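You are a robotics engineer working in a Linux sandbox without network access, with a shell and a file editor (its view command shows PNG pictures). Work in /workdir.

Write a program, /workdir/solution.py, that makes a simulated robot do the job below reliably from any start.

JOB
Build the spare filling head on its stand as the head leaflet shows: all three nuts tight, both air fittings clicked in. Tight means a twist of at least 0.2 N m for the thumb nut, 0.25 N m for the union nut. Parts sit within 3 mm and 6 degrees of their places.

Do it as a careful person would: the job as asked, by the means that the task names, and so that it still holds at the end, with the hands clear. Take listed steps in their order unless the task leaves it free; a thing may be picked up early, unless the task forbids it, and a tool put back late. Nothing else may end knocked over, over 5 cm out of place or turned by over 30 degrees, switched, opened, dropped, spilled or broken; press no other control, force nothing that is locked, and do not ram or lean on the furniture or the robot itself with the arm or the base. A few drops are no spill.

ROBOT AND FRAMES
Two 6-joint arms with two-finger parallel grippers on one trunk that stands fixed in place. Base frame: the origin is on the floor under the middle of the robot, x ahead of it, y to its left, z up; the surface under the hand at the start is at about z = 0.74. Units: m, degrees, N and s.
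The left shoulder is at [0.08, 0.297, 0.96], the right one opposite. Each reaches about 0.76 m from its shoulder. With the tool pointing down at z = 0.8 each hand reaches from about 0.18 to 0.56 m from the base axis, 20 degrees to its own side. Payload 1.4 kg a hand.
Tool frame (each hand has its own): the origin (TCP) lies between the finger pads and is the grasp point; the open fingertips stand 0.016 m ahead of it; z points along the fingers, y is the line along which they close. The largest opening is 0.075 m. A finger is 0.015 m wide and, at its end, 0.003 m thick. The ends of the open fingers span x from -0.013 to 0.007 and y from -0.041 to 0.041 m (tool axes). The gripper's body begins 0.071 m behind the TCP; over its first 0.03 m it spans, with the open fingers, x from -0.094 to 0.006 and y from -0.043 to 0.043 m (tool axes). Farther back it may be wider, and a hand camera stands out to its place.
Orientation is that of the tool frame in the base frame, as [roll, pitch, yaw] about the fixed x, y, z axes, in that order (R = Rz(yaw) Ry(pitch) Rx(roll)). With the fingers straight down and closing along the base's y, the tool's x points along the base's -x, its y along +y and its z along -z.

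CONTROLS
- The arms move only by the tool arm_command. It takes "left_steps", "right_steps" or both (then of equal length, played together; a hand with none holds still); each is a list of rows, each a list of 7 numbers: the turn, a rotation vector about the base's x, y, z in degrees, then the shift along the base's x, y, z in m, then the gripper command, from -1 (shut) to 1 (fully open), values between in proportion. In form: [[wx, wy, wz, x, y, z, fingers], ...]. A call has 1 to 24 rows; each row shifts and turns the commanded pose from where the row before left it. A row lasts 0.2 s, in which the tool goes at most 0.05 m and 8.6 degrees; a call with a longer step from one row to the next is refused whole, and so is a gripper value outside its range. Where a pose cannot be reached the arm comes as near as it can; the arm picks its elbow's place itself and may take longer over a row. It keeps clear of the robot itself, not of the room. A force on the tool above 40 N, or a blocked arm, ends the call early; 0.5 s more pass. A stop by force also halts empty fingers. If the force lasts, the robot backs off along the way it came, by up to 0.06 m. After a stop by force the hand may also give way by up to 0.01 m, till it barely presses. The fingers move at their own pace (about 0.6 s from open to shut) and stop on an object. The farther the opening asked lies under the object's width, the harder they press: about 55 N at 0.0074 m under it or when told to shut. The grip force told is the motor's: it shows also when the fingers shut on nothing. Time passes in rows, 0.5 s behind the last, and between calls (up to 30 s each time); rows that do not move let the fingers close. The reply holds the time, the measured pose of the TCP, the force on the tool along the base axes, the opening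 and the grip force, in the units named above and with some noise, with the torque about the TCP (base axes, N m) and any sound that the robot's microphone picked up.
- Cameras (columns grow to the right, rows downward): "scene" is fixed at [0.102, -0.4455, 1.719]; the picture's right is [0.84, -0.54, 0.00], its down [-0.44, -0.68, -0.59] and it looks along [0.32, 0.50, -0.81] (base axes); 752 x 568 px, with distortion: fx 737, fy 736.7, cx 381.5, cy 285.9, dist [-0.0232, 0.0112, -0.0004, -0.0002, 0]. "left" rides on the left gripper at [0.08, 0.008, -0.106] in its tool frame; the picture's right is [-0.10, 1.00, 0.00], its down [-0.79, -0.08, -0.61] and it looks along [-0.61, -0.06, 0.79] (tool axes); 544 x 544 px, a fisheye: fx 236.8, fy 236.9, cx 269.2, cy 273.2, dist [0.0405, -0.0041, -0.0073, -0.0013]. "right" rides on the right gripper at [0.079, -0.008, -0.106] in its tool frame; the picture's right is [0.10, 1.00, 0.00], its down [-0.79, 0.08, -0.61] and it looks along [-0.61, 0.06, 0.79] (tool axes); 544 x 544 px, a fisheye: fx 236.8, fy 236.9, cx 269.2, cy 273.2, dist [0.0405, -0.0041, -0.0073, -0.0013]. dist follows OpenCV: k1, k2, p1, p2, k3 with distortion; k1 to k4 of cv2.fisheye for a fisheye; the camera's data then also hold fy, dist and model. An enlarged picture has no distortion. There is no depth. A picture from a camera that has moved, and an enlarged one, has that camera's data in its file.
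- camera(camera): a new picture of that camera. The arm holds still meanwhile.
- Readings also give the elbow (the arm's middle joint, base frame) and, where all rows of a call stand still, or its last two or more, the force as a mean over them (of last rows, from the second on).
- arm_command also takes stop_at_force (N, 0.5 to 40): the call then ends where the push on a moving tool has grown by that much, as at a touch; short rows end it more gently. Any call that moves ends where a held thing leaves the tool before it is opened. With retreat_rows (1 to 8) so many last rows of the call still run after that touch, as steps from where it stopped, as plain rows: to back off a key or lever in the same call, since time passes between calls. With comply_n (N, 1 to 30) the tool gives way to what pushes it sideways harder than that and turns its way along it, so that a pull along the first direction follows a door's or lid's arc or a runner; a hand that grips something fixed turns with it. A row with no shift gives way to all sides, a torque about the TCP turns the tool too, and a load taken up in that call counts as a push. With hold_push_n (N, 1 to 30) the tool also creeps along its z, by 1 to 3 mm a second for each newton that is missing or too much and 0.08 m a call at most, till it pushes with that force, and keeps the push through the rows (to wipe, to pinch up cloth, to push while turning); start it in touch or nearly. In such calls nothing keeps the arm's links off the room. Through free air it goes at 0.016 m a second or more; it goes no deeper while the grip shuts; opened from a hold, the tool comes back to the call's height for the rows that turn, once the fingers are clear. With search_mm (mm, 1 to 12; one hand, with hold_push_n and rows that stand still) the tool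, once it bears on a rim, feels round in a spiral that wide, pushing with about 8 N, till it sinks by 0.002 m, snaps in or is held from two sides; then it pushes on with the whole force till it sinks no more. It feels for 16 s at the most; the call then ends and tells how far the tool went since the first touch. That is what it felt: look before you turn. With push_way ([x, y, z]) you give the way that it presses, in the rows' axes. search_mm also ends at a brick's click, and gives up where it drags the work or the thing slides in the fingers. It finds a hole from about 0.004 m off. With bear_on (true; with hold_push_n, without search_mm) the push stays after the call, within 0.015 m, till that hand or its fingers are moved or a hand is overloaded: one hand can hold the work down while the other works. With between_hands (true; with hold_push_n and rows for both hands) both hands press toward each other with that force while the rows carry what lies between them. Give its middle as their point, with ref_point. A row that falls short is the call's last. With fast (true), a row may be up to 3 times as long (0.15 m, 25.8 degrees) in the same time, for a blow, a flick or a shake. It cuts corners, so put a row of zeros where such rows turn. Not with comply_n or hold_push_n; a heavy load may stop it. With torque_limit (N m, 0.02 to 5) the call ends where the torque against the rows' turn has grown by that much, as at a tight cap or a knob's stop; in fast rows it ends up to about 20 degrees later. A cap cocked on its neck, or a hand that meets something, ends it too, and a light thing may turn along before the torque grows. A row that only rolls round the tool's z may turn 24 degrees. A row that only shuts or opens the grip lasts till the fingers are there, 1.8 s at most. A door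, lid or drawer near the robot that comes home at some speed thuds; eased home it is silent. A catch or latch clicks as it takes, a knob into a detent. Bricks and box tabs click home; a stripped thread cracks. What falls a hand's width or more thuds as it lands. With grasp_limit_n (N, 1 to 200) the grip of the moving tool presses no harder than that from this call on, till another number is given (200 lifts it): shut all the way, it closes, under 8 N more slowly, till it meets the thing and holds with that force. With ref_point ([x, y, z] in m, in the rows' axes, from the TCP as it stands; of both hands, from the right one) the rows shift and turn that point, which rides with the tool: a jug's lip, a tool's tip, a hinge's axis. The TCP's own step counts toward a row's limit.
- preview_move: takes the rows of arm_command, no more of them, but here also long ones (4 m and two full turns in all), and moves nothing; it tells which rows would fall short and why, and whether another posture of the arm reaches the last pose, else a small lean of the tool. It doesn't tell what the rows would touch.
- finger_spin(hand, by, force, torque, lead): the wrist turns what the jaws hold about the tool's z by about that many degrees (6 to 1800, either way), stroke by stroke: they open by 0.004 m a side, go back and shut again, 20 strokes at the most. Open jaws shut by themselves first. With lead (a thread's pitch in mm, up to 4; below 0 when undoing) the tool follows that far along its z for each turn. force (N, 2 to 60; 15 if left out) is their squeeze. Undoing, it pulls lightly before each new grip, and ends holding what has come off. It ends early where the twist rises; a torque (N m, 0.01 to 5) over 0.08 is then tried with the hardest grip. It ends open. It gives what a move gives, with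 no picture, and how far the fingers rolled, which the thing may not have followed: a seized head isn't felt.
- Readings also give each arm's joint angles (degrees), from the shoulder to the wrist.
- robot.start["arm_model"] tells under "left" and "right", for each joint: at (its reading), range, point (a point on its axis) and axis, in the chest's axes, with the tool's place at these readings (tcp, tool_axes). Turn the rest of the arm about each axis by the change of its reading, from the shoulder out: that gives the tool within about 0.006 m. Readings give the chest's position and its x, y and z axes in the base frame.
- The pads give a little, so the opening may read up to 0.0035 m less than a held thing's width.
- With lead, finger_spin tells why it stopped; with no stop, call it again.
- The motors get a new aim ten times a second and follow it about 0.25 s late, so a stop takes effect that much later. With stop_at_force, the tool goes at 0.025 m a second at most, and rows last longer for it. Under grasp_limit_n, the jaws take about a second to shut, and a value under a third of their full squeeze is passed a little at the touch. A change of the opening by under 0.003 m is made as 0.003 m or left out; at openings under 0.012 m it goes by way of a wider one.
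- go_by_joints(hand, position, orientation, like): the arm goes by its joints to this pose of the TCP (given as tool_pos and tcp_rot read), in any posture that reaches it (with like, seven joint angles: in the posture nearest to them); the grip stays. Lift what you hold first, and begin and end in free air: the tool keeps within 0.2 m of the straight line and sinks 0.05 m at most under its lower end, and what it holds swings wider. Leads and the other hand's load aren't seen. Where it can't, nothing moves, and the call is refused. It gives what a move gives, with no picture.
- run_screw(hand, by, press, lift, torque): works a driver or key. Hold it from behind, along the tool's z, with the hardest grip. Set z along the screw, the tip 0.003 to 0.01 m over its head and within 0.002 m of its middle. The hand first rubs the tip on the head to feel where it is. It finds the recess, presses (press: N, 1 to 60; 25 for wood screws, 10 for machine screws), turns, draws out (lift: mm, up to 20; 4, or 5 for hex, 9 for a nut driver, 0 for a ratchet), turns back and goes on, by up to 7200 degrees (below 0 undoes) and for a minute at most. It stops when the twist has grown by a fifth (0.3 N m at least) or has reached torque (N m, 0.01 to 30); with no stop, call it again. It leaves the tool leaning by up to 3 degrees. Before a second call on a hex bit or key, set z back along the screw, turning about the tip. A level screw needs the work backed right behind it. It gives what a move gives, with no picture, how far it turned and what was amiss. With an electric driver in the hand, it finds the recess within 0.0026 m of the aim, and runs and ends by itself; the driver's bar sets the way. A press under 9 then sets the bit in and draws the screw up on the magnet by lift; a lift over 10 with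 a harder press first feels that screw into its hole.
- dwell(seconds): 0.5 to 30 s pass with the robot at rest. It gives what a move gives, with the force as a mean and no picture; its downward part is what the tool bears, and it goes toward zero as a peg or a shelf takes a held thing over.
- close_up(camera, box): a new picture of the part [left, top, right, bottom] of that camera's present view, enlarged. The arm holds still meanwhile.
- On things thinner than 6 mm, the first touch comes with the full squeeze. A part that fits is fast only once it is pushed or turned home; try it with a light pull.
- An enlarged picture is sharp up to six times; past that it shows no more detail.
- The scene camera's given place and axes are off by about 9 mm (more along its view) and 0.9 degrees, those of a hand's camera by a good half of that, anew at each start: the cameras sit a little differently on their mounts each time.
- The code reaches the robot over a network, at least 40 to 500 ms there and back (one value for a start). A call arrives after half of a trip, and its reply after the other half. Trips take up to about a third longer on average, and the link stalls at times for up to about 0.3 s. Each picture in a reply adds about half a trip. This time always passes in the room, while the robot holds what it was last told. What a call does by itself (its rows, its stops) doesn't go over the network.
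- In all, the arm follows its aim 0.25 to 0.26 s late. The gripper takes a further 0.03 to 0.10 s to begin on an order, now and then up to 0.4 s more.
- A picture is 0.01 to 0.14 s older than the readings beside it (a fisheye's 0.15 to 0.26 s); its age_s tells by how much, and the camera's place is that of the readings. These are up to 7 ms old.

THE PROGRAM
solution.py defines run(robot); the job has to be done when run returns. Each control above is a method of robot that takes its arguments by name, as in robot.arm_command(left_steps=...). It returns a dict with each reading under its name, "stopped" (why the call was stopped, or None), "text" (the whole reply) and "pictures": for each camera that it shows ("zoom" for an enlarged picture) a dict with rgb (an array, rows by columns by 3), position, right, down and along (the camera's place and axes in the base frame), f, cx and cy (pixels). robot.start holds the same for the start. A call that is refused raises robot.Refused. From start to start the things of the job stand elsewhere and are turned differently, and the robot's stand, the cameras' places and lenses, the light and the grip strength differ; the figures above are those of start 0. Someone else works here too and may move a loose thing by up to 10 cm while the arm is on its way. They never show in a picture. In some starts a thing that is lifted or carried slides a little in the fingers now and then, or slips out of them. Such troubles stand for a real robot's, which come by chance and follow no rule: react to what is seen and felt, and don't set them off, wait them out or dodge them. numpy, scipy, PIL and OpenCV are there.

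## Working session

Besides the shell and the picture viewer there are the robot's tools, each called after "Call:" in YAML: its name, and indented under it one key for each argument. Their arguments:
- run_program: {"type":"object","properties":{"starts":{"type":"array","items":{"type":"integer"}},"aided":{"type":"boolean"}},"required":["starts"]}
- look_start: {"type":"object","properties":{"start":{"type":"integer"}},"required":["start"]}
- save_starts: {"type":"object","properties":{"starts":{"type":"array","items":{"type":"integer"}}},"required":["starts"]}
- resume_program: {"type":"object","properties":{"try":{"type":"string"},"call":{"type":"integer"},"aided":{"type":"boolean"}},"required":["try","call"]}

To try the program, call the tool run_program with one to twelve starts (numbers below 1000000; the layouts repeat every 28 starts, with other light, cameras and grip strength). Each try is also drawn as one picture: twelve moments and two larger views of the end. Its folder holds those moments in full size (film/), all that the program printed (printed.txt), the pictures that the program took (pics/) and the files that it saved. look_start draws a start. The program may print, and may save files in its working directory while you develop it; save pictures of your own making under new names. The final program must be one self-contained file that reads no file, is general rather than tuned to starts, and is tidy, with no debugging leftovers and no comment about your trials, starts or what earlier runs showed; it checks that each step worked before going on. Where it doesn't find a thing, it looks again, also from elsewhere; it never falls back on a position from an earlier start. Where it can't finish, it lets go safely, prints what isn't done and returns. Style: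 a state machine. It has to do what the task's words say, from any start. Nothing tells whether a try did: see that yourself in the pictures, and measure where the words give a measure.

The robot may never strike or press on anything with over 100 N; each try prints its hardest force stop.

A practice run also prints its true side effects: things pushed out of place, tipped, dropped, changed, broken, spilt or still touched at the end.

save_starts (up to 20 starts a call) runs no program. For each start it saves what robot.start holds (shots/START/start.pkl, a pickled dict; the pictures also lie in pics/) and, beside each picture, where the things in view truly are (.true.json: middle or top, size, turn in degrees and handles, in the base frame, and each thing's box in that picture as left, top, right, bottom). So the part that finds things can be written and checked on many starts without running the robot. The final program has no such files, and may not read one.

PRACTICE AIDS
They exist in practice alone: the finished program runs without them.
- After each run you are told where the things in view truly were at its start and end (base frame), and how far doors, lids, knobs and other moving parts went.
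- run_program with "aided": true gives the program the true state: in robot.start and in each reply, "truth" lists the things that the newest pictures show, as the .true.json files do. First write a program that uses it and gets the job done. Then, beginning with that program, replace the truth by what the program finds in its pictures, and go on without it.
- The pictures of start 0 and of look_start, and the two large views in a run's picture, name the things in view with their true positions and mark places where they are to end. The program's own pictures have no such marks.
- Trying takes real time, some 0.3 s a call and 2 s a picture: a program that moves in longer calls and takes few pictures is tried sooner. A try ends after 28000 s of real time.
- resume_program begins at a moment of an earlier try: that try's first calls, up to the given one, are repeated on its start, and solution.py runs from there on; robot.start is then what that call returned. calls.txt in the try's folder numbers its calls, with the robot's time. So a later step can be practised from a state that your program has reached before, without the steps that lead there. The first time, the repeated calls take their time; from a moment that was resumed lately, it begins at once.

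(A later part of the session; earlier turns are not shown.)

View /workdir/dev/o.png

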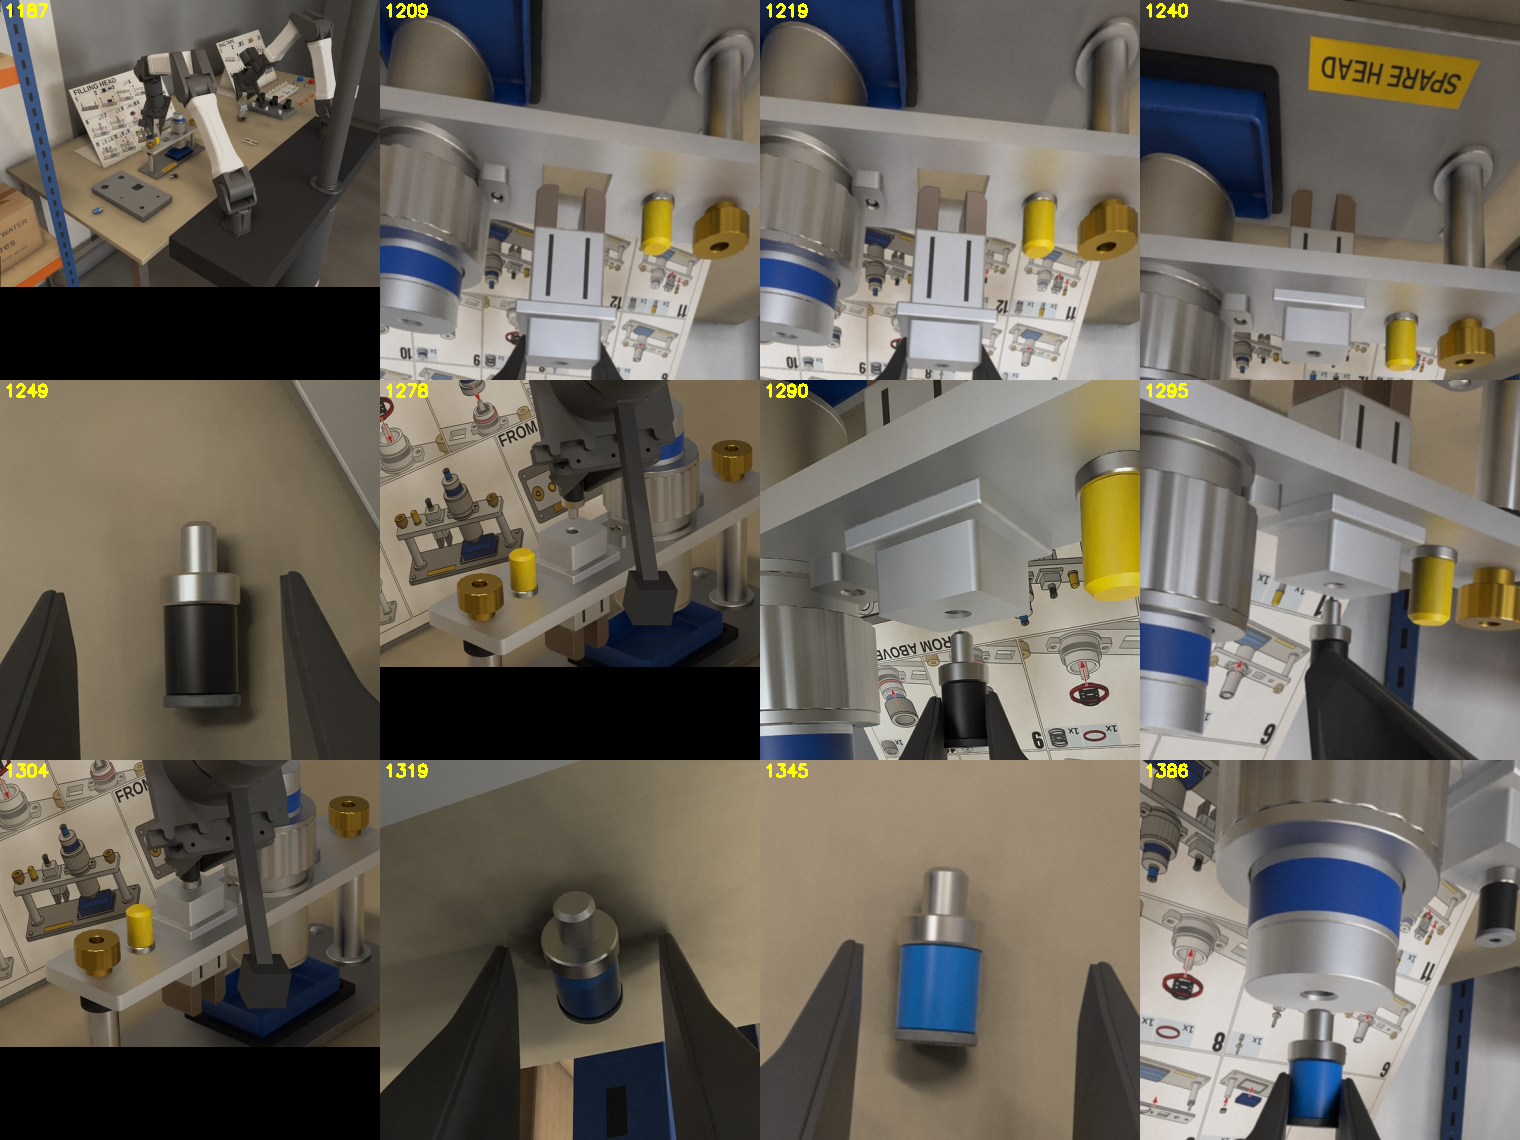

